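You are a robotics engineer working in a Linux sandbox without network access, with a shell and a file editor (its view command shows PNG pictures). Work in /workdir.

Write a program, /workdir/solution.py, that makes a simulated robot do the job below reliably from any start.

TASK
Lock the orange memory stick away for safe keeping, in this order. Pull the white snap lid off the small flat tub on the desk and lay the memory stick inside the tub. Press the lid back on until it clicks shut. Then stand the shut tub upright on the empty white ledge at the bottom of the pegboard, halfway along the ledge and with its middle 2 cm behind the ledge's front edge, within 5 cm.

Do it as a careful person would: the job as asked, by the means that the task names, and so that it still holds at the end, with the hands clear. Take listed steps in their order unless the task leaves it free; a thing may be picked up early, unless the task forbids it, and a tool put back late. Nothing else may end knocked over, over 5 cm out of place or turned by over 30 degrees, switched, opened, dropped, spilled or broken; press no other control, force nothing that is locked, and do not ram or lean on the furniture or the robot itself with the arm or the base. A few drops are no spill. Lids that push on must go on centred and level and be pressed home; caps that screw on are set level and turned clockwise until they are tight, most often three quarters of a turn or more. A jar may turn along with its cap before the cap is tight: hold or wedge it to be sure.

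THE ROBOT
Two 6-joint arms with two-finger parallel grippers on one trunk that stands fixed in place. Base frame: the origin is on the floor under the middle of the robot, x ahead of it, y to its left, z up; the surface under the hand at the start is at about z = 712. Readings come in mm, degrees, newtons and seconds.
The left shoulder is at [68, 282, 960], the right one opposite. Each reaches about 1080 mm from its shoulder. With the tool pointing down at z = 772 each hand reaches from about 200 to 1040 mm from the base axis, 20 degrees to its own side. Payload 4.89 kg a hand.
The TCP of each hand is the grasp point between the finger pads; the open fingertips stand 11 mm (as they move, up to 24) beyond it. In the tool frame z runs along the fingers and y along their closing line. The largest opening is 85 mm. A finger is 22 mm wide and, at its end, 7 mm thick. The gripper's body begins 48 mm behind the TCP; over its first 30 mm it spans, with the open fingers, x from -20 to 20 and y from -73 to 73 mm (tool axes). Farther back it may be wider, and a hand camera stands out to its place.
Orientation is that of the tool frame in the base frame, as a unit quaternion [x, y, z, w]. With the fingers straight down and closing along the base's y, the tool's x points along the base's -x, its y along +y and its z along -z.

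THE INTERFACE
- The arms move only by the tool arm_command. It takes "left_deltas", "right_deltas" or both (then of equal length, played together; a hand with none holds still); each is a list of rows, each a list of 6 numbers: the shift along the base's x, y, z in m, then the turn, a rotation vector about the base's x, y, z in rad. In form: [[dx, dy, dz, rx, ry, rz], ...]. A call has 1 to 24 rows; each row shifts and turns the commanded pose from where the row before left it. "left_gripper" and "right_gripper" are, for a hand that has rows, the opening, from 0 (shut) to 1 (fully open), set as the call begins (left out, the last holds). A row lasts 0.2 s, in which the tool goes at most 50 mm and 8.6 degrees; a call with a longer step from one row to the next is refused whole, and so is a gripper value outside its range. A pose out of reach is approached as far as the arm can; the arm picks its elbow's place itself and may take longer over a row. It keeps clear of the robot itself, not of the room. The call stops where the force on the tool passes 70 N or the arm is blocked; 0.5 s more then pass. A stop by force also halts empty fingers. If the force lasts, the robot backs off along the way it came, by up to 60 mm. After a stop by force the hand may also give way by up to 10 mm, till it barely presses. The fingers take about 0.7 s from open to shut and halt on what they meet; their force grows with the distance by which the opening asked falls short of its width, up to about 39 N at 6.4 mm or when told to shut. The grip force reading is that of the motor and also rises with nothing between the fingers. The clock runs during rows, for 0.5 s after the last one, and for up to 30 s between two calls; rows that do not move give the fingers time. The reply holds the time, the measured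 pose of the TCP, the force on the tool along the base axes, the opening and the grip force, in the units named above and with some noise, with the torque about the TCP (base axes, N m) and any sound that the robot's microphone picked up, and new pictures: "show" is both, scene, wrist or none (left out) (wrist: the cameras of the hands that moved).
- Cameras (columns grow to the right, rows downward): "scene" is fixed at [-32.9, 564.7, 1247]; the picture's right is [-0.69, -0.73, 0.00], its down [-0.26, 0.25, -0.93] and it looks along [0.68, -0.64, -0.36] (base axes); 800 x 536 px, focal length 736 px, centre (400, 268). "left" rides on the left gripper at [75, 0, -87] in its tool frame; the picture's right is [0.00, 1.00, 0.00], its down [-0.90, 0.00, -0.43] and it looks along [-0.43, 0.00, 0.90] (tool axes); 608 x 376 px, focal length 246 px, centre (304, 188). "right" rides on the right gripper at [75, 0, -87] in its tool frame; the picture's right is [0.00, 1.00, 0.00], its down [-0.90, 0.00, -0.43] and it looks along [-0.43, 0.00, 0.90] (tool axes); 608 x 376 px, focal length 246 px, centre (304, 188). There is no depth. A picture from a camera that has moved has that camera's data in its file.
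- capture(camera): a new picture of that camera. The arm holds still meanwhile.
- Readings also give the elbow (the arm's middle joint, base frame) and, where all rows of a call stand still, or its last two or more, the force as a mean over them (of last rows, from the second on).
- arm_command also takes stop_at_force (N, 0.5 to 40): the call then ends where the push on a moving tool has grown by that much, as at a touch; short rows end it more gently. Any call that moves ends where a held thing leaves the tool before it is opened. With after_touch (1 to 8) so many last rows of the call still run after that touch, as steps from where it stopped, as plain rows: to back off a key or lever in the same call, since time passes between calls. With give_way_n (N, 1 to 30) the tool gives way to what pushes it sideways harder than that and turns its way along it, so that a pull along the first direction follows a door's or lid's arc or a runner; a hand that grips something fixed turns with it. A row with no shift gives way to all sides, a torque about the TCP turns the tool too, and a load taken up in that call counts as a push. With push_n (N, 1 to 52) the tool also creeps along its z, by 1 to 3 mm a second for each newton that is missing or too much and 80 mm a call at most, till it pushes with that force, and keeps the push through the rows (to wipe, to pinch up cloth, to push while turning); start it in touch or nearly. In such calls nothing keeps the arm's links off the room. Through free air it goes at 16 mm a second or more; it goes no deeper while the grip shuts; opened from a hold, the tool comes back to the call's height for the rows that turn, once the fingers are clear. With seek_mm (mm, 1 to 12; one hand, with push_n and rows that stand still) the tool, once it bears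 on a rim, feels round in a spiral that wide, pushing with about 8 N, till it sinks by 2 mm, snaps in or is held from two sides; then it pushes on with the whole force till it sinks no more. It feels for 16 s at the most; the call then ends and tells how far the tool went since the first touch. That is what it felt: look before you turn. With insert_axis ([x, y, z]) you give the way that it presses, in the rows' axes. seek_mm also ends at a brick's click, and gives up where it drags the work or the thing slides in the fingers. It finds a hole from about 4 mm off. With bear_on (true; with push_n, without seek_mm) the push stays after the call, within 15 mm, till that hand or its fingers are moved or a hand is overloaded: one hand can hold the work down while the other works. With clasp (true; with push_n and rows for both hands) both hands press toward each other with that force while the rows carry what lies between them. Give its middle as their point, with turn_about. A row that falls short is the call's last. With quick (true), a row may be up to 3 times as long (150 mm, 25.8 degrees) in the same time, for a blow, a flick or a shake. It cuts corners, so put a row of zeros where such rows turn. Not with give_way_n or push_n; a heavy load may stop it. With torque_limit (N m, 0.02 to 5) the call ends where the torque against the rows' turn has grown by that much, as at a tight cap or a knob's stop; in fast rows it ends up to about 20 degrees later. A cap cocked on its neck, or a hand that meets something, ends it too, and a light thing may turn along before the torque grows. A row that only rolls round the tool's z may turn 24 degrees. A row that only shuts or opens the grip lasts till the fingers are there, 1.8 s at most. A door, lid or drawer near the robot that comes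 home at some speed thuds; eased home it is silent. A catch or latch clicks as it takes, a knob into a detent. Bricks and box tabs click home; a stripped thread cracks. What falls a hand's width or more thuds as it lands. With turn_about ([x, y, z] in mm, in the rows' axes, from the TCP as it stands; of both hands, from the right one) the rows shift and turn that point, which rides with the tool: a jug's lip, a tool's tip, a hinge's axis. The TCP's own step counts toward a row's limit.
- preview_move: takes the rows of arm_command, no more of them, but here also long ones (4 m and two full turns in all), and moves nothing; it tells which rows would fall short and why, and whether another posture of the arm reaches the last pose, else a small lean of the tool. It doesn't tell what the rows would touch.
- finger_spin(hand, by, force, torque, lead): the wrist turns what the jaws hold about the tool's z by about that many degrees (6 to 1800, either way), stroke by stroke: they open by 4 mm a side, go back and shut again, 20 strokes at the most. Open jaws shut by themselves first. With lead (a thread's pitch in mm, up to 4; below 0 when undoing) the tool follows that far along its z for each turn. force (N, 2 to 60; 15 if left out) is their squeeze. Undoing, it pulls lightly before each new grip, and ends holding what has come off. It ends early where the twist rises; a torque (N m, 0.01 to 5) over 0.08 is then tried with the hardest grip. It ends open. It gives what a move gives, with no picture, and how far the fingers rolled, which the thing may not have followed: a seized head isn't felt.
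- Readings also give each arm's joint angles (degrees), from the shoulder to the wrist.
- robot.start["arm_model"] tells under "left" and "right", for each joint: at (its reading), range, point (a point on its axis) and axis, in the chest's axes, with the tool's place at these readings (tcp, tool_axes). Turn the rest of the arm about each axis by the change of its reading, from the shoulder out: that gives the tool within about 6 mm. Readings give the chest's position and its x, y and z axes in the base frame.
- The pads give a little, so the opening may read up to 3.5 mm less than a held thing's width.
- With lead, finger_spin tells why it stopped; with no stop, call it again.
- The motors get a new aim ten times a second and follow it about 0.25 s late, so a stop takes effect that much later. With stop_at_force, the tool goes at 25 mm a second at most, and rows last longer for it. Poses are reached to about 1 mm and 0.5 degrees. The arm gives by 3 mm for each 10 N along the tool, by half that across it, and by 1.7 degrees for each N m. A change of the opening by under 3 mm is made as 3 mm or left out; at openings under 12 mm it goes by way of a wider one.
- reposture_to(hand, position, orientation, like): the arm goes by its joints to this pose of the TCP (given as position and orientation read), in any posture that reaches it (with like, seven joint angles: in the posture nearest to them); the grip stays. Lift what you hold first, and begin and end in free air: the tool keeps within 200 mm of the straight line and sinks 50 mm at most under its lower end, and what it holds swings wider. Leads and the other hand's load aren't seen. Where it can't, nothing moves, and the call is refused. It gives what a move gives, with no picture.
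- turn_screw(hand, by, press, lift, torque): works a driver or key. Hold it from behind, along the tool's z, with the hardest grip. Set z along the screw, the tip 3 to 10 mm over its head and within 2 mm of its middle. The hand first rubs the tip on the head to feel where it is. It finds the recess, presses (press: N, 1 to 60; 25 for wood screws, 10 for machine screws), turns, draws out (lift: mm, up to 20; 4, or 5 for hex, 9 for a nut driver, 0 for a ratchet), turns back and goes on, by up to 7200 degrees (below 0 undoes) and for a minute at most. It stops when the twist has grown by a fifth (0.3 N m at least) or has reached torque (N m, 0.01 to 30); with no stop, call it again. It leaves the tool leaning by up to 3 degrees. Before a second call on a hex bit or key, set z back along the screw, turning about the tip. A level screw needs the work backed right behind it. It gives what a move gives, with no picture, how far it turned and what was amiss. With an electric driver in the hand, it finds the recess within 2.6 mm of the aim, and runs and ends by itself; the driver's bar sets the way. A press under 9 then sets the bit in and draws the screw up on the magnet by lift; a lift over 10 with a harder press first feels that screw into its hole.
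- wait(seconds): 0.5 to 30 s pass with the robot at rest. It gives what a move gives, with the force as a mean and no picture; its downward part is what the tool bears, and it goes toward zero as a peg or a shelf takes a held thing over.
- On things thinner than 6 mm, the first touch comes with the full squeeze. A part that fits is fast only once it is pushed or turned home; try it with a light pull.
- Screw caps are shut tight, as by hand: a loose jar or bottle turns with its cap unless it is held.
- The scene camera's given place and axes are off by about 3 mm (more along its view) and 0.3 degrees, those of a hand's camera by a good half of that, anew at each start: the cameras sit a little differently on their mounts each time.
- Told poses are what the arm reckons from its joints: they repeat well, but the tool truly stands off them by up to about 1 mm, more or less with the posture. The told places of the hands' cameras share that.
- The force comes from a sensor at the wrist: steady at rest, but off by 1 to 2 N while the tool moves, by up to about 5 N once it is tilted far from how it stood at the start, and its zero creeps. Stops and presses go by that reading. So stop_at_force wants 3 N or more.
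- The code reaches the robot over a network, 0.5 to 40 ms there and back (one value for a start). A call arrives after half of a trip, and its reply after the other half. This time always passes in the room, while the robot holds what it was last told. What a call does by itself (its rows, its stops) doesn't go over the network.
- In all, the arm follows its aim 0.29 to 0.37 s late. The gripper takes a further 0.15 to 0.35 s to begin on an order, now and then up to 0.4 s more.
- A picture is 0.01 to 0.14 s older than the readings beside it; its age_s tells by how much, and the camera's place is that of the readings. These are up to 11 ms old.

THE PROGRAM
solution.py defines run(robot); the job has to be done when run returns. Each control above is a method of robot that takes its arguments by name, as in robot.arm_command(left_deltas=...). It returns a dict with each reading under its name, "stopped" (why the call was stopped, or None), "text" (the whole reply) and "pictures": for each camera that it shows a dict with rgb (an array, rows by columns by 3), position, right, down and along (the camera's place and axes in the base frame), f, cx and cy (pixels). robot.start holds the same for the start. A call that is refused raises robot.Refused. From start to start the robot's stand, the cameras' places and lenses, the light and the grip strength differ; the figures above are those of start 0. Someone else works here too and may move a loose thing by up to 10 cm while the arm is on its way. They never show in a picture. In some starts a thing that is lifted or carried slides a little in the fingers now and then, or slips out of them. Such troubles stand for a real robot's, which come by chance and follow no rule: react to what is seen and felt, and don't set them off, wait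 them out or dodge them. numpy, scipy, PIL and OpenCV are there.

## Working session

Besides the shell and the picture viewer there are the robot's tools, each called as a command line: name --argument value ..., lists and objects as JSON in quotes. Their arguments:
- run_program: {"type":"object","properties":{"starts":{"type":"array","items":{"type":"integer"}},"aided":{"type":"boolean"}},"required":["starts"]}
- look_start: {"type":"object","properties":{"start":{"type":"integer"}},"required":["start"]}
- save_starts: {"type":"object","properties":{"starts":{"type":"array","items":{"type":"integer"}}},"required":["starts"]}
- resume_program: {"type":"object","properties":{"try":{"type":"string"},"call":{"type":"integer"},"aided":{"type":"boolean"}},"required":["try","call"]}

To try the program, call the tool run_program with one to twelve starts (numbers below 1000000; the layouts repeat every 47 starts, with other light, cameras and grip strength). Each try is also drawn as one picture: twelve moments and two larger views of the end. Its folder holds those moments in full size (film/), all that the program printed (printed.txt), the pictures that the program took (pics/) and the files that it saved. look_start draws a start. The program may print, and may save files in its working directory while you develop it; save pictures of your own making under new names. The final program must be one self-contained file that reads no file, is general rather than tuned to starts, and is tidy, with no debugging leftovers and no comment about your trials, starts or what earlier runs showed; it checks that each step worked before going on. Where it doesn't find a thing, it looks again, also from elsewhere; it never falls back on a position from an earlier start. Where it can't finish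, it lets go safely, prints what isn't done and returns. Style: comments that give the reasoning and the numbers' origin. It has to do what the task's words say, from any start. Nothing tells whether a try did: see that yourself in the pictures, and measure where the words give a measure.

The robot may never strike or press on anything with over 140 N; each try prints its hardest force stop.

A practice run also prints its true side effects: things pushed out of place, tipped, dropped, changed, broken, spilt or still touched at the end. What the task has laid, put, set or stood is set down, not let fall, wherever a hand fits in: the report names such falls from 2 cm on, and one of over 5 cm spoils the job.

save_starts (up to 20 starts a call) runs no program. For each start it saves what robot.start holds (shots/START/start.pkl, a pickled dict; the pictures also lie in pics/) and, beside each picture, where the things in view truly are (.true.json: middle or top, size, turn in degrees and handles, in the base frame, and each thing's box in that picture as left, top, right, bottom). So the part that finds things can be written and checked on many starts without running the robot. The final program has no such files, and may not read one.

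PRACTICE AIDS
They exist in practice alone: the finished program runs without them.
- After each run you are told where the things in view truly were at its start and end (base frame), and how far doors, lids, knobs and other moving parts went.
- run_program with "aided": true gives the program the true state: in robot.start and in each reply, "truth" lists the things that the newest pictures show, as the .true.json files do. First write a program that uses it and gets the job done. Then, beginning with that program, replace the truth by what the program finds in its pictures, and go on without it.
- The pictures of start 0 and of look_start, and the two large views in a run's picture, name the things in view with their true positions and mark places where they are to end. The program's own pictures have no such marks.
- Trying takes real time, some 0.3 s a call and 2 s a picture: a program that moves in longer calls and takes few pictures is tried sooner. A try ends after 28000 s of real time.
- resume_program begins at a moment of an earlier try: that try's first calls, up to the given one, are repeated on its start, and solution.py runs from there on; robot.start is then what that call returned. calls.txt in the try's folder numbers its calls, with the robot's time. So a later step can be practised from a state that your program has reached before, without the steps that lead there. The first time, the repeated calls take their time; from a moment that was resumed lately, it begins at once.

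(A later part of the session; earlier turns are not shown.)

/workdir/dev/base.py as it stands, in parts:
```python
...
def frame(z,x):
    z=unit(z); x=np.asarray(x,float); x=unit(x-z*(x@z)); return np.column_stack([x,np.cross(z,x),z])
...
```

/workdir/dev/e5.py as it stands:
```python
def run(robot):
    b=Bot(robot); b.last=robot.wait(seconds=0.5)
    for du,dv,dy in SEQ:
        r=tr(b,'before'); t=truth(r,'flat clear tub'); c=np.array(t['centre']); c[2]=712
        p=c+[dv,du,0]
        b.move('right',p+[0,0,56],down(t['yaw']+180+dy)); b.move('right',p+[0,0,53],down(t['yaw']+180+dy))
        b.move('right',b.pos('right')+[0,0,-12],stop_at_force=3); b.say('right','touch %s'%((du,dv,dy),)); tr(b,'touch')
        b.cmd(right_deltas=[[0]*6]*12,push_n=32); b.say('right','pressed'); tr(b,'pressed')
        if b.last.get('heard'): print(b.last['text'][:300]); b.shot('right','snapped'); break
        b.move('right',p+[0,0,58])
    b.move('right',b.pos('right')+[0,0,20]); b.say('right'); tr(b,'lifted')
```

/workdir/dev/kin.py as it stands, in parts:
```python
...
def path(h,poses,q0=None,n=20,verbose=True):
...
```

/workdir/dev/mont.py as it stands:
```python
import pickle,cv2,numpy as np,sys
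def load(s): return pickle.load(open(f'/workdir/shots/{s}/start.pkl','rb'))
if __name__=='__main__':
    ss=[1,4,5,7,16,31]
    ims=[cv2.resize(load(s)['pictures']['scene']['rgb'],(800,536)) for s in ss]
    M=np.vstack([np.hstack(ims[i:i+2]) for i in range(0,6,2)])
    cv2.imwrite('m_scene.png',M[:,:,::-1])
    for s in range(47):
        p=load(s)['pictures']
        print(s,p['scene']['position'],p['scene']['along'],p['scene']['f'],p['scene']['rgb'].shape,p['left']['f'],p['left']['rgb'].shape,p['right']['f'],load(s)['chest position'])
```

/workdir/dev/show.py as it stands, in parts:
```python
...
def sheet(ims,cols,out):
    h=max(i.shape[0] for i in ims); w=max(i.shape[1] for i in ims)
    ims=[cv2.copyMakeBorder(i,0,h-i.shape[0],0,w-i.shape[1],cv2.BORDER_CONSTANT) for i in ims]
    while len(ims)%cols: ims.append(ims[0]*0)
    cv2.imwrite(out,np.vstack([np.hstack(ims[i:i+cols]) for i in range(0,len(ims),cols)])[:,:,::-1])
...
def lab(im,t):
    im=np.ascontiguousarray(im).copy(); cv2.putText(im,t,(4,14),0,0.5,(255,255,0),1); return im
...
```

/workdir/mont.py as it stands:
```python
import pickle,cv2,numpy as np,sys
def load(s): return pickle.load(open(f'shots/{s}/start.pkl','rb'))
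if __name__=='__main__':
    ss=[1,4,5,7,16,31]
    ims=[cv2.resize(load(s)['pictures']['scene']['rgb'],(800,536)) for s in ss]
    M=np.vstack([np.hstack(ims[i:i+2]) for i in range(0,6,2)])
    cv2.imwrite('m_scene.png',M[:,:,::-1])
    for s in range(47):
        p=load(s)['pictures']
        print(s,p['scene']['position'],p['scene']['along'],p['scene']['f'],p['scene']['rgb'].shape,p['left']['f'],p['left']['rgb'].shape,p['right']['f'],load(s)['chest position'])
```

resume_program --try "006_start0" --call 80 --aided true

```text
start 0: the program ran to its end; ended at 109 s after 59 calls; force stops 0; side effects: tub flat/cap is still touched; picture: runs/008_start0/film.png
truly, at the start (base frame, mm): flat clear tub middle [550.0, 100.0, 724.0], turned -90.0 degrees; memory stick middle [480.0, -78.0, 716.0], turned 0.0 degrees; big pegboard ledge top [923.0, 153.0, 916.0], turned -90.0 degrees; coloured pencil middle [910.0, -170.0, 1020.0], turned -146.0 degrees; coloured pencil middle [910.0, -151.0, 1020.0], turned -133.0 degrees; coloured pencil middle [910.0, -134.0, 1020.0], turned -141.0 degrees; coloured pencil middle [916.0, -178.0, 1019.0], turned -155.0 degrees; coloured pencil middle [910.0, -113.0, 1020.0], turned -167.0 degrees; coloured pencil middle [920.0, -147.0, 1020.0], turned -8.0 degrees; coloured pencil middle [917.0, -120.0, 1019.0], turned 117.0 degrees; jute pouch middle [935.0, -148.0, 1258.0], turned -90.0 degrees; coloured pencil middle [923.0, -164.0, 1017.0], turned 143.0 degrees; coloured pencil middle [924.0, -105.0, 1016.0], turned -135.0 degrees; felt pen middle [912.0, -332.0, 1017.0], turned -52.0 degrees; felt pen middle [912.0, -347.0, 1017.0], turned 122.0 degrees; jute pouch middle [935.0, -142.0, 1022.0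], turned -90.0 degrees
truly, at the end (base frame, mm): flat clear tub middle [551.0, 117.0, 728.0], turned -90.0 degrees; memory stick middle [480.0, -78.0, 716.0], turned 0.0 degrees; big pegboard ledge top [923.0, 153.0, 916.0], turned -90.0 degrees; flat tub lid middle [551.0, 117.0, 748.0], turned -90.0 degrees; spotted washi tape middle [420.0, 300.0, 719.0], turned -90.0 degrees
  0.004 -1.   ] F [-4.1, -4.4, 30.5] T [-0.17, 0.5, 0.03] w 62.0 38.3 {}
   TRUE pressed [('tub', [552.0, 118.0, 724.0], -90.0, 0), ('lid', [556.0, 118.0, 743.0], -90.0, 0), ('ick', [480.0, -78.0, 716.0], 0.0, 90)]
   TRUE before [('tub', [552.0, 117.0, 724.0], -90.0, 0), ('lid', [554.0, 116.0, 743.0], -90.0, 0), ('ick', [480.0, -78.0, 716.0], 0.0, 90)]
   stopped: stopped in row 1 (right hand): the force on the tool changed by as much as was asked; the commanded pose now lies on the row's line, as far along as the tool got
touch (0, 2, 0) t 98.1 right [554.2, 117.0, 756.4] z [-0.001  0.004 -1.   ] F [0.6, 0.6, 0.5] T [-0.09, 0.09, 0.01] w 62.0 38.7 {}
   TRUE touch [('tub', [552.0, 117.0, 724.0], -90.0, 0), ('lid', [554.0, 117.0, 745.0], -90.0, 0), ('ick', [480.0, -78.0, 716.0], 0.0, 90)]
pressed t 101.1 right [555.1, 117.6, 754.0] z [-0.011  0.006 -1.   ] F [-5.8, -4.3, 34.0] T [0.05, 1.13, 0.09] w 62.0 38.8 {}
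   TRUE pressed [('tub', [552.0, 117.0, 724.0], -90.0, 0), ('lid', [555.0, 118.0, 743.0], -90.0, 0), ('ick', [480.0, -78.0, 716.0], 0.0, 90)]
   TRUE before [('tub', [550.0, 117.0, 724.0], -90.0, 0), ('lid', [553.0, 117.0, 744.0], -90.0, 0), ('ick', [480.0, -78.0, 716.0], 0.0, 90)]
   stopped: stopped in row 1 (right hand): the force on the tool changed by as much as was asked; the commanded pose now lies on the row's line, as far along as the tool got
touch (0, 1, 0) t 104.8 right [551.0, 116.8, 756.0] z [ 0.     0.008 -1.   ] F [0.3, 0.5, -0.2] T [-0.04, 0.08, 0.01] w 62.0 38.9 {}
   TRUE touch [('tub', [551.0, 117.0, 724.0], -90.0, 0), ('lid', [551.0, 117.0, 745.0], -90.0, 1), ('ick', [480.0, -78.0, 716.0], 0.0, 90)]
pressed t 107.8 right [551.2, 116.9, 754.4] z [-0.004  0.007 -1.   ] F [-7.6, -6.0, 32.5] T [-0.28, 0.33, 0.01] w 62.0 38.5 {'heard': 'snap'}
   TRUE pressed [('tub', [551.0, 117.0, 724.0], -90.0, 0), ('lid', [551.0, 117.0, 743.0], -90.0, 0), ('ick', [480.0, -78.0, 716.0], 0.0, 90)]
t: 107.8
left_position: [550.3, 296.1, 876.4]
left_orientation: [0.628, -0.623, 0.331, 0.328]
left_wrist_force: [0.3, -0.9, 1.9]
left_mean force: [0.35, -0.94, 1.97]
left_wrist_torque: [0.42, 0.03, 0.04]
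left_width: 75.5
left_grasp_force: 0.0
left_joint angles: [-24.5, 18.8, 0.0, 120.8, 108.8, 41.2,
 t 108.6 right [551.0, 116.9, 758.8] z [ 0.     0.006 -1.   ] F [0.2, 1.0, -2.1] T [-0.14, 0.03, 0.0] w 62.0 38.8 {}
   TRUE lifted [('tub', [551.0, 117.0, 728.0], -90.0, 1), ('lid', [551.0, 117.0, 748.0], -90.0, 1), ('ick', [480.0, -78.0, 716.0], 0.0, 90)]
```

```bash
cd /workdir; grep -v "stopped in row" runs/008_start0/printed.txt | sed "s/, ('ick.*//" | cut -c1-170;  cd dev; (cat base.py e5.py; echo 'SEQ=[(10,0,0),(7,0,0),(5,0,0),(0,0,12),(0,0,8),(4,0,0),(0,0,5),(3,0,0),(0,0,3),(2,0,0)]') > ../solution.py
```

```text
   TRUE before [('tub', [551.0, 116.0, 724.0], -90.0, 0), ('lid', [550.0, 116.0, 788.0], -90.0, 1)
touch (0, 10, 0) t 64.7 right [561.0, 117.2, 758.0] z [-0.003  0.    -1.   ] F [0.2, 0.6, -0.6] T [-0.02, -0.01, -0.01] w 62.0 38.6 {}
   TRUE touch [('tub', [551.0, 116.0, 724.0], -90.0, 0), ('lid', [561.0, 118.0, 744.0], -90.0, 1)
pressed t 67.7 right [562.4, 117.8, 756.4] z [ 0.     0.003 -1.   ] F [-5.0, -2.5, 33.7] T [-0.26, 0.11, 0.0] w 62.0 38.5 {}
   TRUE pressed [('tub', [551.0, 117.0, 724.0], -90.0, 0), ('lid', [563.0, 118.0, 743.0], -90.0, 0)
   TRUE before [('tub', [551.0, 117.0, 724.0], -90.0, 0), ('lid', [560.0, 116.0, 743.0], -90.0, 0)
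touch (0, 7, 0) t 71.4 right [558.2, 118.0, 756.4] z [ 0.     0.006 -1.   ] F [0.1, 0.1, 0.8] T [-0.06, 0.02, 0.02] w 62.0 39.3 {}
   TRUE touch [('tub', [551.0, 117.0, 724.0], -90.0, 0), ('lid', [558.0, 118.0, 743.0], -90.0, 0)
pressed t 74.4 right [559.1, 118.7, 755.8] z [ 0.     0.011 -1.   ] F [-4.9, -4.0, 29.4] T [0.11, 0.07, 0.01] w 62.0 38.7 {}
   TRUE pressed [('tub', [551.0, 117.0, 724.0], -90.0, 0), ('lid', [559.0, 119.0, 743.0], -90.0, 0)
   TRUE before [('tub', [551.0, 117.0, 724.0], -90.0, 0), ('lid', [557.0, 117.0, 743.0], -90.0, 0)
touch (0, 5, 0) t 78.1 right [556.1, 117.5, 756.3] z [ 0. -0. -1.] F [0.2, 0.3, -0.4] T [-0.03, 0.02, 0.0] w 62.0 38.5 {}
   TRUE touch [('tub', [551.0, 117.0, 724.0], -90.0, 0), ('lid', [556.0, 118.0, 743.0], -90.0, 1)
pressed t 81.1 right [557.1, 118.3, 755.2] z [ 0.001  0.004 -1.   ] F [-3.8, -3.1, 29.9] T [-0.12, 0.31, 0.06] w 62.0 38.7 {}
   TRUE pressed [('tub', [552.0, 117.0, 724.0], -90.0, 0), ('lid', [557.0, 119.0, 743.0], -90.0, 0)
   TRUE before [('tub', [552.0, 117.0, 724.0], -90.0, 0), ('lid', [555.0, 116.0, 743.0], -90.0, 0)
touch (0, 4, 0) t 84.8 right [556.6, 117.6, 755.4] z [-0.006  0.003 -1.   ] F [-0.7, 0.5, -0.1] T [-0.08, -0.08, -0.01] w 62.0 38.2 {}
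   TRUE touch [('tub', [552.0, 117.0, 724.0], -90.0, 0), ('lid', [557.0, 118.0, 743.0], -90.0, 0)
pressed t 87.8 right [557.2, 118.2, 754.7] z [-0.004  0.007 -1.   ] F [-3.3, -5.6, 31.2] T [0.0, 0.1, 0.03] w 62.0 38.1 {}
   TRUE pressed [('tub', [552.0, 117.0, 724.0], -90.0, 0), ('lid', [557.0, 118.0, 743.0], -90.0, 0)
   TRUE before [('tub', [552.0, 117.0, 724.0], -90.0, 0), ('lid', [555.0, 116.0, 743.0], -90.0, 0)
touch (0, 3, 0) t 91.5 right [554.4, 117.4, 755.1] z [ 0.001  0.001 -1.   ] F [0.5, 0.5, -0.1] T [-0.07, 0.08, 0.0] w 62.0 38.5 {}
   TRUE touch [('tub', [552.0, 117.0, 724.0], -90.0, 0), ('lid', [555.0, 117.0, 743.0], -90.0, 0)
pressed t 94.5 right [555.7, 118.5, 754.5] z [-0.001  0.004 -1.   ] F [-4.1, -4.4, 30.5] T [-0.17, 0.5, 0.03] w 62.0 38.3 {}
   TRUE pressed [('tub', [552.0, 118.0, 724.0], -90.0, 0), ('lid', [556.0, 118.0, 743.0], -90.0, 0)
   TRUE before [('tub', [552.0, 117.0, 724.0], -90.0, 0), ('lid', [554.0, 116.0, 743.0], -90.0, 0)
touch (0, 2, 0) t 98.1 right [554.2, 117.0, 756.4] z [-0.001  0.004 -1.   ] F [0.6, 0.6, 0.5] T [-0.09, 0.09, 0.01] w 62.0 38.7 {}
   TRUE touch [('tub', [552.0, 117.0, 724.0], -90.0, 0), ('lid', [554.0, 117.0, 745.0], -90.0, 0)
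pressed t 101.1 right [555.1, 117.6, 754.0] z [-0.011  0.006 -1.   ] F [-5.8, -4.3, 34.0] T [0.05, 1.13, 0.09] w 62.0 38.8 {}
   TRUE pressed [('tub', [552.0, 117.0, 724.0], -90.0, 0), ('lid', [555.0, 118.0, 743.0], -90.0, 0)
   TRUE before [('tub', [550.0, 117.0, 724.0], -90.0, 0), ('lid', [553.0, 117.0, 744.0], -90.0, 0)
touch (0, 1, 0) t 104.8 right [551.0, 116.8, 756.0] z [ 0.     0.008 -1.   ] F [0.3, 0.5, -0.2] T [-0.04, 0.08, 0.01] w 62.0 38.9 {}
   TRUE touch [('tub', [551.0, 117.0, 724.0], -90.0, 0), ('lid', [551.0, 117.0, 745.0], -90.0, 1)
pressed t 107.8 right [551.2, 116.9, 754.4] z [-0.004  0.007 -1.   ] F [-7.6, -6.0, 32.5] T [-0.28, 0.33, 0.01] w 62.0 38.5 {'heard': 'snap'}
   TRUE pressed [('tub', [551.0, 117.0, 724.0], -90.0, 0), ('lid', [551.0, 117.0, 743.0], -90.0, 0)
t: 107.8
left_position: [550.3, 296.1, 876.4]
left_orientation: [0.628, -0.623, 0.331, 0.328]
left_wrist_force: [0.3, -0.9, 1.9]
left_mean force: [0.35, -0.94, 1.97]
left_wrist_torque: [0.42, 0.03, 0.04]
left_width: 75.5
left_grasp_force: 0.0
left_joint angles: [-24.5, 18.8, 0.0, 120.8, 108.8, 41.2,
 t 108.6 right [551.0, 116.9, 758.8] z [ 0.     0.006 -1.   ] F [0.2, 1.0, -2.1] T [-0.14, 0.03, 0.0] w 62.0 38.8 {}
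   TRUE lifted [('tub', [551.0, 117.0, 728.0], -90.0, 1), ('lid', [551.0, 117.0, 748.0], -90.0, 1)
```

resume_program --try "006_start0" --call 80 --aided true

```text
start 0: the program ran to its end; ended at 89 s after 35 calls; force stops 0; side effects: tub flat/cap is still touched; picture: runs/009_start0/film.png
truly, at the start (base frame, mm): flat clear tub middle [550.0, 100.0, 724.0], turned -90.0 degrees; memory stick middle [480.0, -78.0, 716.0], turned 0.0 degrees; big pegboard ledge top [923.0, 153.0, 916.0], turned -90.0 degrees; coloured pencil middle [910.0, -170.0, 1020.0], turned -146.0 degrees; coloured pencil middle [910.0, -151.0, 1020.0], turned -133.0 degrees; coloured pencil middle [910.0, -134.0, 1020.0], turned -141.0 degrees; coloured pencil middle [916.0, -178.0, 1019.0], turned -155.0 degrees; coloured pencil middle [910.0, -113.0, 1020.0], turned -167.0 degrees; coloured pencil middle [920.0, -147.0, 1020.0], turned -8.0 degrees; coloured pencil middle [917.0, -120.0, 1019.0], turned 117.0 degrees; jute pouch middle [935.0, -148.0, 1258.0], turned -90.0 degrees; coloured pencil middle [923.0, -164.0, 1017.0], turned 143.0 degrees; coloured pencil middle [924.0, -105.0, 1016.0], turned -135.0 degrees; felt pen middle [912.0, -332.0, 1017.0], turned -52.0 degrees; felt pen middle [912.0, -347.0, 1017.0], turned 122.0 degrees; jute pouch middle [935.0, -142.0, 1022.0], turned -90.0 degrees
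truly, at the end (base frame, mm): flat clear tub middle [551.0, 117.0, 727.0], turned -90.0 degrees; memory stick middle [480.0, -78.0, 716.0], turned 0.0 degrees; big pegboard ledge top [923.0, 153.0, 916.0], turned -90.0 degrees; flat tub lid middle [551.0, 117.0, 747.0], turned -78.0 degrees
003 -1.   ] F [-4.8, -6.4, 31.2] T [-0.02, -0.19, 0.0] w 62.0 38.5 {}
   TRUE pressed [('tub', [551.0, 117.0, 724.0], -90.0, 0), ('lid', [553.0, 125.0, 743.0], -90.0, 0), ('ick', [480.0, -78.0, 716.0], 0.0, 90)]
   TRUE before [('tub', [551.0, 117.0, 724.0], -90.0, 0), ('lid', [550.0, 124.0, 743.0], -90.0, 0), ('ick', [480.0, -78.0, 716.0], 0.0, 90)]
   stopped: stopped in row 1 (right hand): the force on the tool changed by as much as was asked; the commanded pose now lies on the row's line, as far along as the tool got
touch (5, 0, 0) t 78.3 right [551.1, 122.7, 755.9] z [ 0.001  0.001 -1.   ] F [-0.1, 0.1, -0.3] T [-0.02, -0.02, 0.0] w 62.0 38.4 {}
   TRUE touch [('tub', [551.0, 117.0, 724.0], -90.0, 0), ('lid', [551.0, 123.0, 743.0], -90.0, 0), ('ick', [480.0, -78.0, 716.0], 0.0, 90)]
pressed t 81.3 right [552.2, 123.6, 755.3] z [ 0.003  0.006 -1.   ] F [-5.4, -3.4, 32.1] T [-0.46, 0.46, -0.03] w 62.0 38.8 {}
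   TRUE pressed [('tub', [551.0, 117.0, 724.0], -90.0, 0), ('lid', [552.0, 124.0, 743.0], -90.0, 0), ('ick', [480.0, -78.0, 716.0], 0.0, 90)]
   TRUE before [('tub', [551.0, 117.0, 724.0], -90.0, 0), ('lid', [550.0, 121.0, 743.0], -90.0, 0), ('ick', [480.0, -78.0, 716.0], 0.0, 90)]
   stopped: stopped in row 1 (right hand): the force on the tool changed by as much as was asked; the commanded pose now lies on the row's line, as far along as the tool got
touch (0, 0, 12) t 85.1 right [551.2, 117.6, 757.2] z [ 0.008  0.001 -1.   ] F [-0.4, 0.2, 0.1] T [0.01, -0.09, 0.0] w 62.0 38.3 {}
   TRUE touch [('tub', [551.0, 117.0, 724.0], -90.0, 0), ('lid', [552.0, 118.0, 745.0], -78.0, 0), ('ick', [480.0, -78.0, 716.0], 0.0, 90)]
pressed t 88.1 right [551.6, 117.5, 755.6] z [ 0.006  0.001 -1.   ] F [-5.7, -6.5, 29.8] T [-0.17, 0.22, -0.02] w 62.0 39.1 {'heard': 'snap'}
   TRUE pressed [('tub', [552.0, 118.0, 724.0], -90.0, 0), ('lid', [552.0, 118.0, 743.0], -78.0, 0), ('ick', [480.0, -78.0, 716.0], 0.0, 90)]
t: 88.1
left_position: [550.3, 296.1, 876.4]
left_orientation: [0.628, -0.623, 0.331, 0.327]
left_wrist_force: [0.2, -0.3, 1.6]
left_mean force: [0.14, -0.35, 1.88]
left_wrist_torque: [0.32, 0.03, 0.06]
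left_width: 75.5
left_grasp_force: 0.1
left_joint angles: [-24.5, 18.8, 0.0, 120.8, 108.8, 41.2, 
 t 88.9 right [550.7, 116.6, 758.7] z [ 0.006  0.001 -1.   ] F [0.4, 0.8, -1.2] T [-0.09, 0.05, -0.01] w 62.0 38.5 {}
   TRUE lifted [('tub', [551.0, 117.0, 727.0], -90.0, 0), ('lid', [551.0, 117.0, 747.0], -78.0, 0), ('ick', [480.0, -78.0, 716.0], 0.0, 90)]
```

```bash
cd /workdir; grep -v "stopped in row\|before" runs/009_start0/printed.txt | sed "s/, ('ick.*//; s/ w 62.0 [0-9.]*//" | cut -c1-150 | head -42
```

```text
touch (10, 0, 0) t 64.8 right [551.4, 126.7, 757.8] z [-0.001 -0.001 -1.   ] F [0.4, 0.3, -0.1] T [0.0, 0.03, -0.02] {}
   TRUE touch [('tub', [551.0, 116.0, 724.0], -90.0, 0), ('lid', [551.0, 127.0, 744.0], -90.0, 1)
pressed t 67.8 right [551.8, 127.2, 756.5] z [-0.     0.006 -1.   ] F [-5.6, -3.7, 31.6] T [-0.35, 0.47, 0.04] {}
   TRUE pressed [('tub', [551.0, 117.0, 724.0], -90.0, 0), ('lid', [552.0, 127.0, 743.0], -90.0, 0)
touch (7, 0, 0) t 71.6 right [552.2, 123.9, 756.3] z [ 0.001  0.001 -1.   ] F [-0.1, 0.5, 0.0] T [-0.05, -0.02, 0.01] {}
   TRUE touch [('tub', [551.0, 117.0, 724.0], -90.0, 0), ('lid', [552.0, 124.0, 743.0], -90.0, 0)
pressed t 74.6 right [553.0, 124.7, 755.7] z [ 0.003  0.003 -1.   ] F [-4.8, -6.4, 31.2] T [-0.02, -0.19, 0.0] {}
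   TRUE pressed [('tub', [551.0, 117.0, 724.0], -90.0, 0), ('lid', [553.0, 125.0, 743.0], -90.0, 0)
touch (5, 0, 0) t 78.3 right [551.1, 122.7, 755.9] z [ 0.001  0.001 -1.   ] F [-0.1, 0.1, -0.3] T [-0.02, -0.02, 0.0] {}
   TRUE touch [('tub', [551.0, 117.0, 724.0], -90.0, 0), ('lid', [551.0, 123.0, 743.0], -90.0, 0)
pressed t 81.3 right [552.2, 123.6, 755.3] z [ 0.003  0.006 -1.   ] F [-5.4, -3.4, 32.1] T [-0.46, 0.46, -0.03] {}
   TRUE pressed [('tub', [551.0, 117.0, 724.0], -90.0, 0), ('lid', [552.0, 124.0, 743.0], -90.0, 0)
touch (0, 0, 12) t 85.1 right [551.2, 117.6, 757.2] z [ 0.008  0.001 -1.   ] F [-0.4, 0.2, 0.1] T [0.01, -0.09, 0.0] {}
   TRUE touch [('tub', [551.0, 117.0, 724.0], -90.0, 0), ('lid', [552.0, 118.0, 745.0], -78.0, 0)
pressed t 88.1 right [551.6, 117.5, 755.6] z [ 0.006  0.001 -1.   ] F [-5.7, -6.5, 29.8] T [-0.17, 0.22, -0.02] {'heard': 'snap'}
   TRUE pressed [('tub', [552.0, 118.0, 724.0], -90.0, 0), ('lid', [552.0, 118.0, 743.0], -78.0, 0)
t: 88.1
left_position: [550.3, 296.1, 876.4]
left_orientation: [0.628, -0.623, 0.331, 0.327]
left_wrist_force: [0.2, -0.3, 1.6]
left_mean force: [0.14, -0.35, 1.88]
left_wrist_torque: [0.32, 0.03, 0.06]
left_width: 75.5
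left_grasp_force: 0.1
left_joint angles: [-24.5, 18.8, 0.0, 120.8, 108.8, 41.2, 
 t 88.9 right [550.7, 116.6, 758.7] z [ 0.006  0.001 -1.   ] F [0.4, 0.8, -1.2] T [-0.09, 0.05, -0.01] {}
   TRUE lifted [('tub', [551.0, 117.0, 727.0], -90.0, 0), ('lid', [551.0, 117.0, 747.0], -78.0, 0)
```

```bash
cd /workdir/dev; python3 - <<'E'
from show import *
from mont import load
ims=[]
for s in range(47):
    d=load(s); p=d['pictures']['left' if s%2 else 'right']
    ims.append(lab(cv2.resize(p['rgb'][:310],(228,116),interpolation=cv2.INTER_AREA),str(s)))
sheet(ims,6,'/workdir/v.png')
E
```

```text
(no output)
```

View /workdir/v.png

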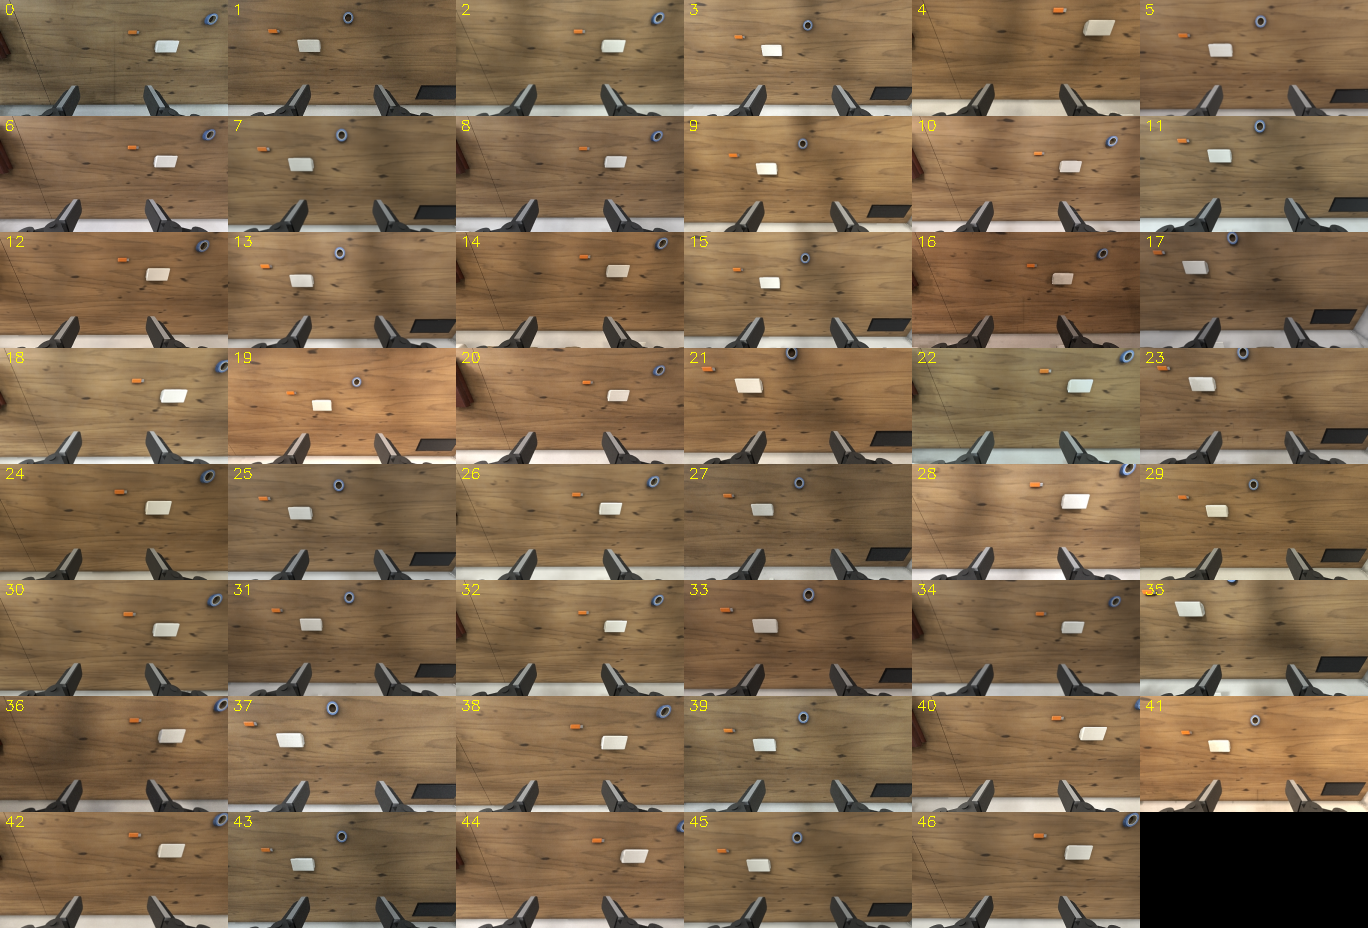

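```bash
cd /workdir/dev; python3 - <<'E'
from base import *; from kin import *
def aim(h,tilt=0):
    a=math.radians(h); x=np.array([math.cos(a),math.sin(a),0]); R=frame([0,0,-1],x)
    return R@Rot.from_euler('y',tilt,degrees=True).as_matrix()
print(aim(90,25)[:,2],aim(90,-25)[:,2])
L=Rot.from_euler('y',-7,degrees=True).as_matrix()
for ly in (53,153):
  for t in (0,-15,-25,-35):
    print('ledge',ly,t); path('left',[([900,ly,975],L@aim(90,t))],q0=path('left',[([550,50,800],aim(90,t))],verbose=False))
print('survey')
for yc in (-50,100,250,350):
    R=aim(45,25); path('left',[(np.array([800,yc,1220])-R@[75,0,-87],R)],q0=path('left',[([550,250,1100],aim(110))],verbose=False))
print('two hand')
T=Rot.from_euler('x',-35,degrees=True).as_matrix()
for x,y in [(550,0),(550,100),(450,-100),(650,-100),(450,200),(650,200)]:
    O=np.array([x,y,757.]); n=T[:,2]; u=T[:,1]
    path('left',[(O+46*n,T@aim(90))]); path('right',[(O-30*u+11*n,aim(90,55))],q0=path('right',[([450,-400,950],aim(90,55))],verbose=False))
E
```

```text
[ 2.58779051e-17  4.22618262e-01 -9.06307787e-01] [-2.58779051e-17 -4.22618262e-01 -9.06307787e-01]
ledge 53 0
left [900  53 975] q [ 16  74   0  -3  78  92 -74] err 0.4 q5 range 90 92 w1 [ 809.  202. 1203.] w2 [ 774.   80. 1203.]
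ledge 53 -15
left [900  53 975] q [ 12  59   0  29  98  77 -78] err 0.0 q5 range 76 77 w1 [ 801.  260. 1190.] w2 [ 775.  135. 1190.]
ledge 53 -25
left [900  53 975] q [  9  57   0  36 104  66 -80] err 0.0 q5 range 66 66 w1 [ 796.  296. 1174.] w2 [ 776.  171. 1174.]
ledge 53 -35
left [900  53 975] q [  7  55   0  42 109  56 -82] err 0.0 q5 range 56 56 w1 [ 793.  329. 1152.] w2 [ 778.  203. 1152.]
ledge 153 0
left [900 153 975] q [  9  56   0  34  96  91 -81] err 0.0 q5 range 90 91 w1 [ 793.  294. 1203.] w2 [ 773.  169. 1203.]
ledge 153 -15
left [900 153 975] q [  5  52   0  42 102  76 -85] err 0.0 q5 range 76 76 w1 [ 784.  351. 1193.] w2 [ 773.  224. 1193.]
ledge 153 -25
left [900 153 975] q [  2  51   0  46 105  65 -88] err 0.0 q5 range 65 66 w1 [ 779.  386. 1179.] w2 [ 774.  259. 1179.]
ledge 153 -35
left [900 153 975] q [  0  51   0  49 107  55 -90] err 0.0 q5 range 55 56 w1 [ 776.  418. 1160.] w2 [ 777.  291. 1160.]
survey
left [ 778.  -72. 1109.] q [  32   61    0    7   74  114 -104] err 15.3 q5 range 91 114 w1 [ 679.   22. 1313.] w2 [ 611.  -85. 1313.]
left [ 778.   78. 1109.] q [  23   39    0   49   97  113 -114] err 0.0 q5 range 91 113 w1 [ 664.  161. 1311.] w2 [ 615.   43. 1311.]
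left [ 778.  228. 1109.] q [  11   28    0   67  109  111 -126] err 0.0 q5 range 91 111 w1 [ 635.  299. 1304.] w2 [ 611.  174. 1304.]
left [ 778.  328. 1109.] q [   3   23    0   74  115  108 -135] err 0.0 q5 range 91 108 w1 [ 616.  387. 1299.] w2 [ 610.  260. 1299.]
two hand
left [550.  26. 795.] q [ 13  34   0 115 158  56 -74] err 0.0 q5 range 56 89 w1 [484. 312. 977.] w2 [454. 188. 977.]
right [550. -18. 783.] q [  8  43   0 118 172  36 104] err 0.0 q5 range 35 51 w1 [ 470. -356.  903.] w2 [ 453. -230.  903.]
left [550. 126. 795.] q [  2  29   0 122 152  55 -87] err 0.0 q5 range 55 88 w1 [456. 396. 990.] w2 [450. 269. 990.]
right [550.  82. 783.] q [ 18  48   0 109 181  39 120] err 0.0 q5 range 35 51 w1 [ 503. -266.  881.] w2 [ 463. -145.  881.]
left [450. -74. 795.] q [ 28  34   0 119 171  59 -57] err 0.0 q5 range 59 89 w1 [424. 222. 962.] w2 [366. 109. 962.]
right [ 450. -118.  783.] q [ -5  32   0 140 165  35  82] err 0.0 q5 range 35 52 w1 [ 341. -435.  933.] w2 [ 351. -309.  933.]
left [650. -74. 795.] q [ 20  46   0  90 150  57 -66] err 0.0 q5 range 57 89 w1 [602. 218. 970.] w2 [558.  98. 970.]
right [ 650. -118.  783.] q [ -3  43   0 107 146  35  85] err 0.0 q5 range 35 51 w1 [ 544. -438.  929.] w2 [ 550. -311.  929.]
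left [450. 226. 795.] q [ -12   16    0  141  149   56 -104] err 0.0 q5 range 56 88 w1 [ 327.  469. 1007.] w2 [ 353.  345. 1007.]
right [450. 182. 783.] q [ 32  51   0 109 197  46 138] err 0.0 q5 range 35 51 w1 [ 450. -166.  862.] w2 [383. -59. 862.]
left [650. 226. 795.] q [ -8  34   0 108 137  55 -99] err 0.0 q5 range 55 88 w1 [ 534.  478. 1002.] w2 [ 551.  352. 1002.]
right [650. 182. 783.] q [ 24  60   0  81 170  41 127] err 0.0 q5 range 35 50 w1 [ 621. -168.  872.] w2 [570. -51. 872.]
```

```bash
cd /workdir/dev; cat > aided.py <<'E'
import math, pickle
import numpy as np, cv2
from scipy.spatial.transform import Rotation as Rot
STILL=[0.]*6; DESK=712.
def turn(axis,deg): return Rot.from_euler(axis,deg,degrees=True).as_matrix()
def aim(h,tilt=0.): return turn('z',h)@np.diag([1.,-1,-1])@turn('y',tilt)
def fold(a,lo): return lo+(a-lo)%180
LOG=[]; KNOWN={}
class Hand:
    def __init__(s,robot,name,st): s.robot,s.name,s.st=robot,name,st
    pos=property(lambda s:np.array(s.st[0][s.name+'_position']))
    rot=property(lambda s:Rot.from_quat(s.st[0][s.name+'_orientation']).as_matrix())
    force=property(lambda s:np.array(s.st[0][s.name+'_wrist_force']))
    width=property(lambda s:s.st[0][s.name+'_width'])
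    def send(s,rows,opening=None,**k):
        if opening is not None: k[s.name+'_gripper']=opening/85
        r=s.st[0]=s.robot.arm_command(**{s.name+'_deltas':[list(map(float,x)) for x in rows]},**k)
        if r['stopped'] and 'as much as was asked' not in r['stopped']: print('   STOP',r['t'],s.name,r['stopped'])
        if r.get('heard'): print('   heard',r['t'],r['heard'])
        return r
    def go(s,p=None,R=None,step=40,opening=None,settle=0,**k):
        d=np.zeros(3) if p is None else np.asarray(p,float)-s.pos
        w=np.zeros(3) if R is None else Rot.from_matrix(R@s.rot.T).as_rotvec()
        n=max(1,math.ceil(np.linalg.norm(d)/step),math.ceil(np.degrees(np.linalg.norm(w))/7.5))
        rows=[np.r_[d/1000,w]/n]*n+[STILL]*settle
        for i in range(0,len(rows),24):
            r=s.send(rows[i:i+24],opening,**k)
            if r['stopped']: break
        return r
    def grip(s,w): return s.send([STILL],w)
    def look(s,tag,cam=None):
        cam=cam or s.name
        r=s.robot.capture(camera=cam); t=r['truth']; t=t['things'] if isinstance(t,dict) else t
        t={x['name'].split()[-1]:x for x in t if x['name'] in('flat clear tub','flat tub lid','memory stick','big pegboard ledge')}
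        for n,x in t.items():
            if n=='ledge': continue
        KNOWN.update(t)
        print('%-10s t%.1f'%(tag,s.st[0]['t']),s.name[0],np.round(s.pos,1),'w',s.width,' '.join('%s %s %d/%d'%(n,[int(v) for v in x['centre']],x['yaw'],x['tilt']) for n,x in t.items() if n!='ledge'))
        LOG.append(dict(r['pictures'][cam],tag=tag,cam=cam,pos=s.pos,rot=s.rot,width=s.width,truth=t))
def where(n):
    x=KNOWN[n]; return np.array([*x['centre'][:2],DESK]), x['yaw']+(90 if n=='stick' else 0)
def up(z): return np.array([0,0,z])
def hover(h,n,tag,z=95,opening=85,tilt=0):
    for i in range(3):
        c,a=where(n); a=fold(a,45)
        h.go(c+up(z),aim(a,tilt),opening=opening,settle=2); h.look(tag)
        if np.linalg.norm(where(n)[0]-c)<2: break
    return c,a
def run(robot):
    try: job(robot)
    finally: pickle.dump(LOG,open('log.pkl','wb'))
def job(robot):
    st=[robot.start]; L=Hand(robot,'left',st); R=Hand(robot,'right',st)
    R.go([450,-400,1000],aim(120))
    L.go([560,200,1100],aim(135),opening=0,settle=1); L.look('wall')
    A=aim(45,25)
    for y in (200,100,10):
        L.go(np.array([800,y,1200])-A@[75,0,-87],A,settle=2); L.look('survey')
    L.go([550,100,1000],aim(90),opening=85,settle=1); L.look('over')
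    c,a=hover(L,'tub','shut')
    L.go(c+up(45.5),settle=1,stop_at_force=6); L.look('pre'); L.grip(0); L.look('gripped')
    L.go(c+up(70),step=15)
    T=turn('x',-35); O=c+up(45); u=T[:,1]; n=T[:,2]
    L.go(O+45.5*n,T@aim(90),step=15,settle=1); L.look('tilted')
    H=aim(90,55)
    R.go(O-130*u+11*n+up(30),H); R.go(O-85*u+11*n,H); L.look('tilted2')
    R.go(O-28*u+10.5*n,H,stop_at_force=6); R.grip(0); R.look('held')
    for i in range(15):
        r=L.send([np.r_[n*0.002,0,0,0],STILL]); print('      pull',np.round(L.force@n,1),L.width,R.width)
        if r.get('heard') or r['stopped']: break
    L.go(L.pos+25*n,step=10); L.look('popped'); 
    spot=c+[-105,30,0]
    L.go(c+[0,70,100],aim(90),step=20); L.go(spot+up(50),aim(90),step=20,settle=1); L.look('lidcarry')
    R.look('held2')
    # pivot
    E=R.pos+T@[0,81.5,-10.5]; p=R.pos; p[2]-=E[2]-DESK; R.go(p,step=10); E[2]=DESK
    for ang in (28,21,14,9,7):
        R.go(E+turn('x',-ang)@[0,-81.5,10.5],H,step=5); print('      pivot',ang,R.pos,R.force,R.width)
    R.look('pivot'); R.grip(76); R.look('setdown')
    R.go(R.pos+[0,-45,50]); 
    L.go(spot+up(27),step=15); L.go(spot+up(12),stop_at_force=3); print('lid down at',L.pos); L.grip(76); L.go(spot+up(95),opening=85,settle=1); L.look('lidlaid')
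    L.go([450,420,950],aim(90))
    R.go(R.pos+up(50),aim(90)); 
    ct,at=hover(R,'tub','open')
    c,a=hover(R,'stick','stick',opening=45)
    R.go(c+up(26.5),stop_at_force=6); R.look('stickpre'); R.grip(0); R.look('stickgrip')
    R.go(c+up(95),step=20,settle=1); R.look('stickup')
    ct,at=hover(R,'tub','opencarry',opening=None)
    R.go(ct+up(45),step=20); R.go(ct+up(20),stop_at_force=3); print('stick down at',R.pos); R.look('stickin'); R.grip(28); R.go(ct+up(95),step=20); R.go(opening=85,settle=3); R.look('filled')
    R.go([450,-400,950],aim(90))
    L.go(spot+up(150),aim(90))
    c,a=hover(L,'lid','lid')
    L.go(c+up(20.5),stop_at_force=6); L.look('lidpre'); L.grip(0); L.look('lidgrip'); L.go(c+up(85),step=20,settle=1); L.look('lidup')
    for att in range(3):
        ct,at=where('tub'); at=fold(at,45); x=aim(at)[:,0]
        for k in (-110,-40):
            L.go(ct+k*x+up(85),aim(at),step=25,settle=2); L.look('tubview')
        ct,at=where('tub'); at=fold(at,45)
        L.go(ct+up(60),aim(at),step=25,settle=2); L.look('above')
        tgt=L.pos+where('tub')[0]-where('lid')[0]
        L.go([*tgt[:2],DESK+52],aim(at),settle=1); F0=L.force
        for i in range(20):
            F=L.force-F0; e=(tgt-L.pos)*0.8+0.1*F; e[2]=-2
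            r=L.send([np.r_[e/1000,0,0,0],STILL]); print('      press',np.round(L.pos-[*tgt[:2],DESK],1),np.round(L.force-F0,1))
            if r.get('heard') or L.force[2]-F0[2]>42: break
        if r.get('heard'): break
        L.go(L.pos+up(45),step=15)
    L.go(L.pos+up(L.force[2]/2+0.5)); L.grip(76); L.go(ct+up(95)); c,a=hover(L,'tub','shut2')
    G=aim(a,-25); L.go(c+up(29)-45*G[:,2],G,settle=1); L.look('carrypre'); L.go(c+up(29),G,stop_at_force=6); L.grip(0); L.look('carrygrip')
    L.go(c+up(70),step=15,settle=1); L.look('carryup')
    le=np.array(KNOWN['ledge']['top']); g=le+[-22.5,0,0]; B=turn('y',-7); G=B@aim(90,-25)
    L.go([780,g[1],800],G,step=30); L.go([780,g[1],990],step=30,settle=1); L.look('carryhi')
    L.go(g+B@up(29)+up(20),G,step=20); L.go(g+B@up(29)+up(-8),stop_at_force=3); print('ledge touch',L.pos,L.force); L.look('ledgetouch'); L.look('s','scene')
    L.grip(70); L.look('released'); L.go(L.pos-50*G[:,2],stop_at_force=6); L.go(g+[-70,40,120],turn('y',-20)@aim(90,-10),opening=85,settle=2); L.look('final')
E
cp aided.py ../solution.py
```

```text
(no output)
```

run_program --starts '[1]' --aided true

```text
start 1: the program ran to its end; ended at 132 s after 118 calls; force stops 0; side effects: none; picture: runs/010_start1/film.png
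truly, at the start (base frame, mm): flat clear tub middle [550.0, 0.0, 724.0], turned -90.0 degrees; memory stick middle [480.0, -179.0, 716.0], turned 0.0 degrees; big pegboard ledge top [924.0, 53.0, 916.0], turned -90.0 degrees; coloured pencil middle [910.0, -271.0, 1020.0], turned -146.0 degrees; coloured pencil middle [916.0, -278.0, 1019.0], turned -155.0 degrees; coloured pencil middle [910.0, -251.0, 1020.0], turned -133.0 degrees; coloured pencil middle [923.0, -264.0, 1017.0], turned 143.0 degrees; coloured pencil middle [910.0, -234.0, 1020.0], turned -141.0 degrees; coloured pencil middle [920.0, -247.0, 1020.0], turned -8.0 degrees; jute pouch middle [935.0, -461.0, 1024.0], turned -90.0 degrees; jute pouch middle [935.0, -248.0, 1258.0], turned -90.0 degrees; coloured pencil middle [910.0, -213.0, 1020.0], turned -167.0 degrees; coloured pencil middle [917.0, -221.0, 1019.0], turned 117.0 degrees; coloured pencil middle [924.0, -206.0, 1016.0], turned -135.0 degrees; coloured pencil middle [952.0, -253.0, 1022.0], turned 95.0 degrees; jute pouch middle [935.0, -242.0, 1022.0], turned -90.0 degrees
truly, at the end (base frame, mm): flat clear tub middle [897.0, 53.0, 933.0], turned -91.0 degrees; memory stick middle [902.0, 50.0, 929.0], turned -174.0 degrees; big pegboard ledge top [924.0, 53.0, 916.0], turned -90.0 degrees; flat tub lid middle [901.0, 53.0, 952.0], turned -91.0 degrees; sticker pack middle [966.0, 113.0, 1148.0], turned -90.0 degrees; postcard middle [965.0, -41.0, 1222.0], turned -90.0 degrees; coloured pencil middle [924.0, -206.0, 1016.0], turned -135.0 degrees; coloured pencil middle [910.0, -213.0, 1020.0], turned -167.0 degrees; coloured pencil middle [917.0, -221.0, 1019.0], turned 117.0 degrees; coloured pencil middle [910.0,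 -234.0, 1020.0], turned -141.0 degrees; drawing compass middle [947.0, -30.0, 1344.0], turned -90.0 degrees; coloured pencil middle [920.0, -247.0, 1020.0], turned -8.0 degrees; coloured pencil middle [910.0, -251.0, 1020.0], turned -133.0 degrees; jute pouch middle [935.0, -242.0, 1022.0], turned -90.0 degrees; coloured pencil middle [952.0, -253.0, 1022.0], turned 95.0 degrees; coloured pencil middle [923.0, -264.0, 1017.0], turned 143.0 degrees
ed     t79.8 r [550.   -5.6 806.9] w 85.1 tub [585, -9, 724] -84/0 stick [591, -11, 720] -167/90 lid [445, 31, 718] -90/0
lid        t86.7 l [446.1  31.8 807. ] w 85.1 tub [585, -9, 724] -84/0 stick [591, -11, 720] -167/90 lid [445, 31, 718] -90/0
lidpre     t90.3 l [444.9  31.1 732.7] w 85.1 tub [585, -9, 724] -84/0 stick [591, -11, 720] -167/90 lid [445, 31, 718] -90/0
lidgrip    t92.4 l [444.9  31.1 732.9] w 62.0 tub [585, -9, 724] -84/0 stick [591, -11, 720] -167/90 lid [445, 31, 719] -90/0
lidup      t94.0 l [444.6  31.  796.4] w 62.0 tub [585, -9, 724] -84/0 stick [591, -11, 720] -167/90 lid [445, 31, 782] -90/0
tubview    t96.8 l [ 596.4 -118.3  797. ] w 62.0 tub [585, -9, 724] -84/0 stick [591, -11, 720] -167/90 lid [596, -118, 783] -84/1
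tubview    t98.5 l [588.7 -48.6 797. ] w 62.0 tub [585, -9, 724] -84/0 stick [591, -11, 720] -167/90 lid [589, -49, 783] -84/1
above      t99.9 l [585.7  -8.8 772.7] w 62.0 tub [585, -9, 724] -84/0 stick [591, -11, 720] -167/90 lid [586, -9, 759] -84/0
      press [ 0.3  0.2 49.1] [-0.7 -0.4 -0.3]
      press [ 0.1  0.4 47.3] [-0.1  0.1  0.2]
      press [-0.1 -0.6 46.7] [-0.3  0.6  3. ]
      press [ 0.2 -0.6 46.6] [-1.2  1.   6.2]
      press [ 0.4 -0.2 46.5] [-0.9 -1.  10. ]
   heard 107.1 snap
      press [ 0.1  0.2 45.7] [-2.7  0.7 13.7]
shut2      t111.6 l [585.3  -9.1 806.7] w 85.1 tub [584, -8, 724] -84/0 stick [589, -11, 720] -167/90 lid [584, -8, 743] -84/0
carrypre   t113.2 l [582.6  10.3 782.3] w 85.1 tub [584, -8, 724] -84/0 stick [589, -11, 720] -167/90 lid [584, -8, 743] -84/0
carrygrip  t117.7 l [584.3  -9.  741.3] w 61.7 tub [584, -9, 724] -84/0 stick [590, -11, 720] -167/90 lid [584, -9, 743] -84/0
carryup    t119.1 l [585.5  -8.8 782. ] w 61.7 tub [585, -8, 765] -84/0 stick [591, -10, 761] -167/90 lid [585, -8, 784] -84/0
carryhi    t123.4 l [780.1  53.7 989.6] w 61.7 tub [782, 54, 973] -90/7 stick [788, 51, 970] -173/89 lid [780, 54, 992] -90/7
ledge touch [897.9  52.5 956.3] [ 0.2 -0.3  1.1]
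ledgetouch t126.7 l [897.9  52.5 956.3] w 61.7 tub [900, 53, 939] -90/7 stick [906, 50, 936] -173/89 lid [898, 53, 958] -90/7
s          t126.7 l [897.9  52.5 956.3] w 61.7 tub [900, 53, 939] -90/7 stick [906, 50, 936] -173/89 lid [898, 53, 958] -90/7
released   t127.8 l [897.9  52.5 956.3] w 70.3 tub [897, 53, 933] -91/10 stick [902, 50, 929] -174/91 lid [901, 53, 952] -91/10
final      t132.1 l [ 831.2   93.7 1036. ] w 85.1 tub [897, 53, 933] -91/10 stick [902, 50, 929] -174/91 lid [901, 53, 952] -91/10
```

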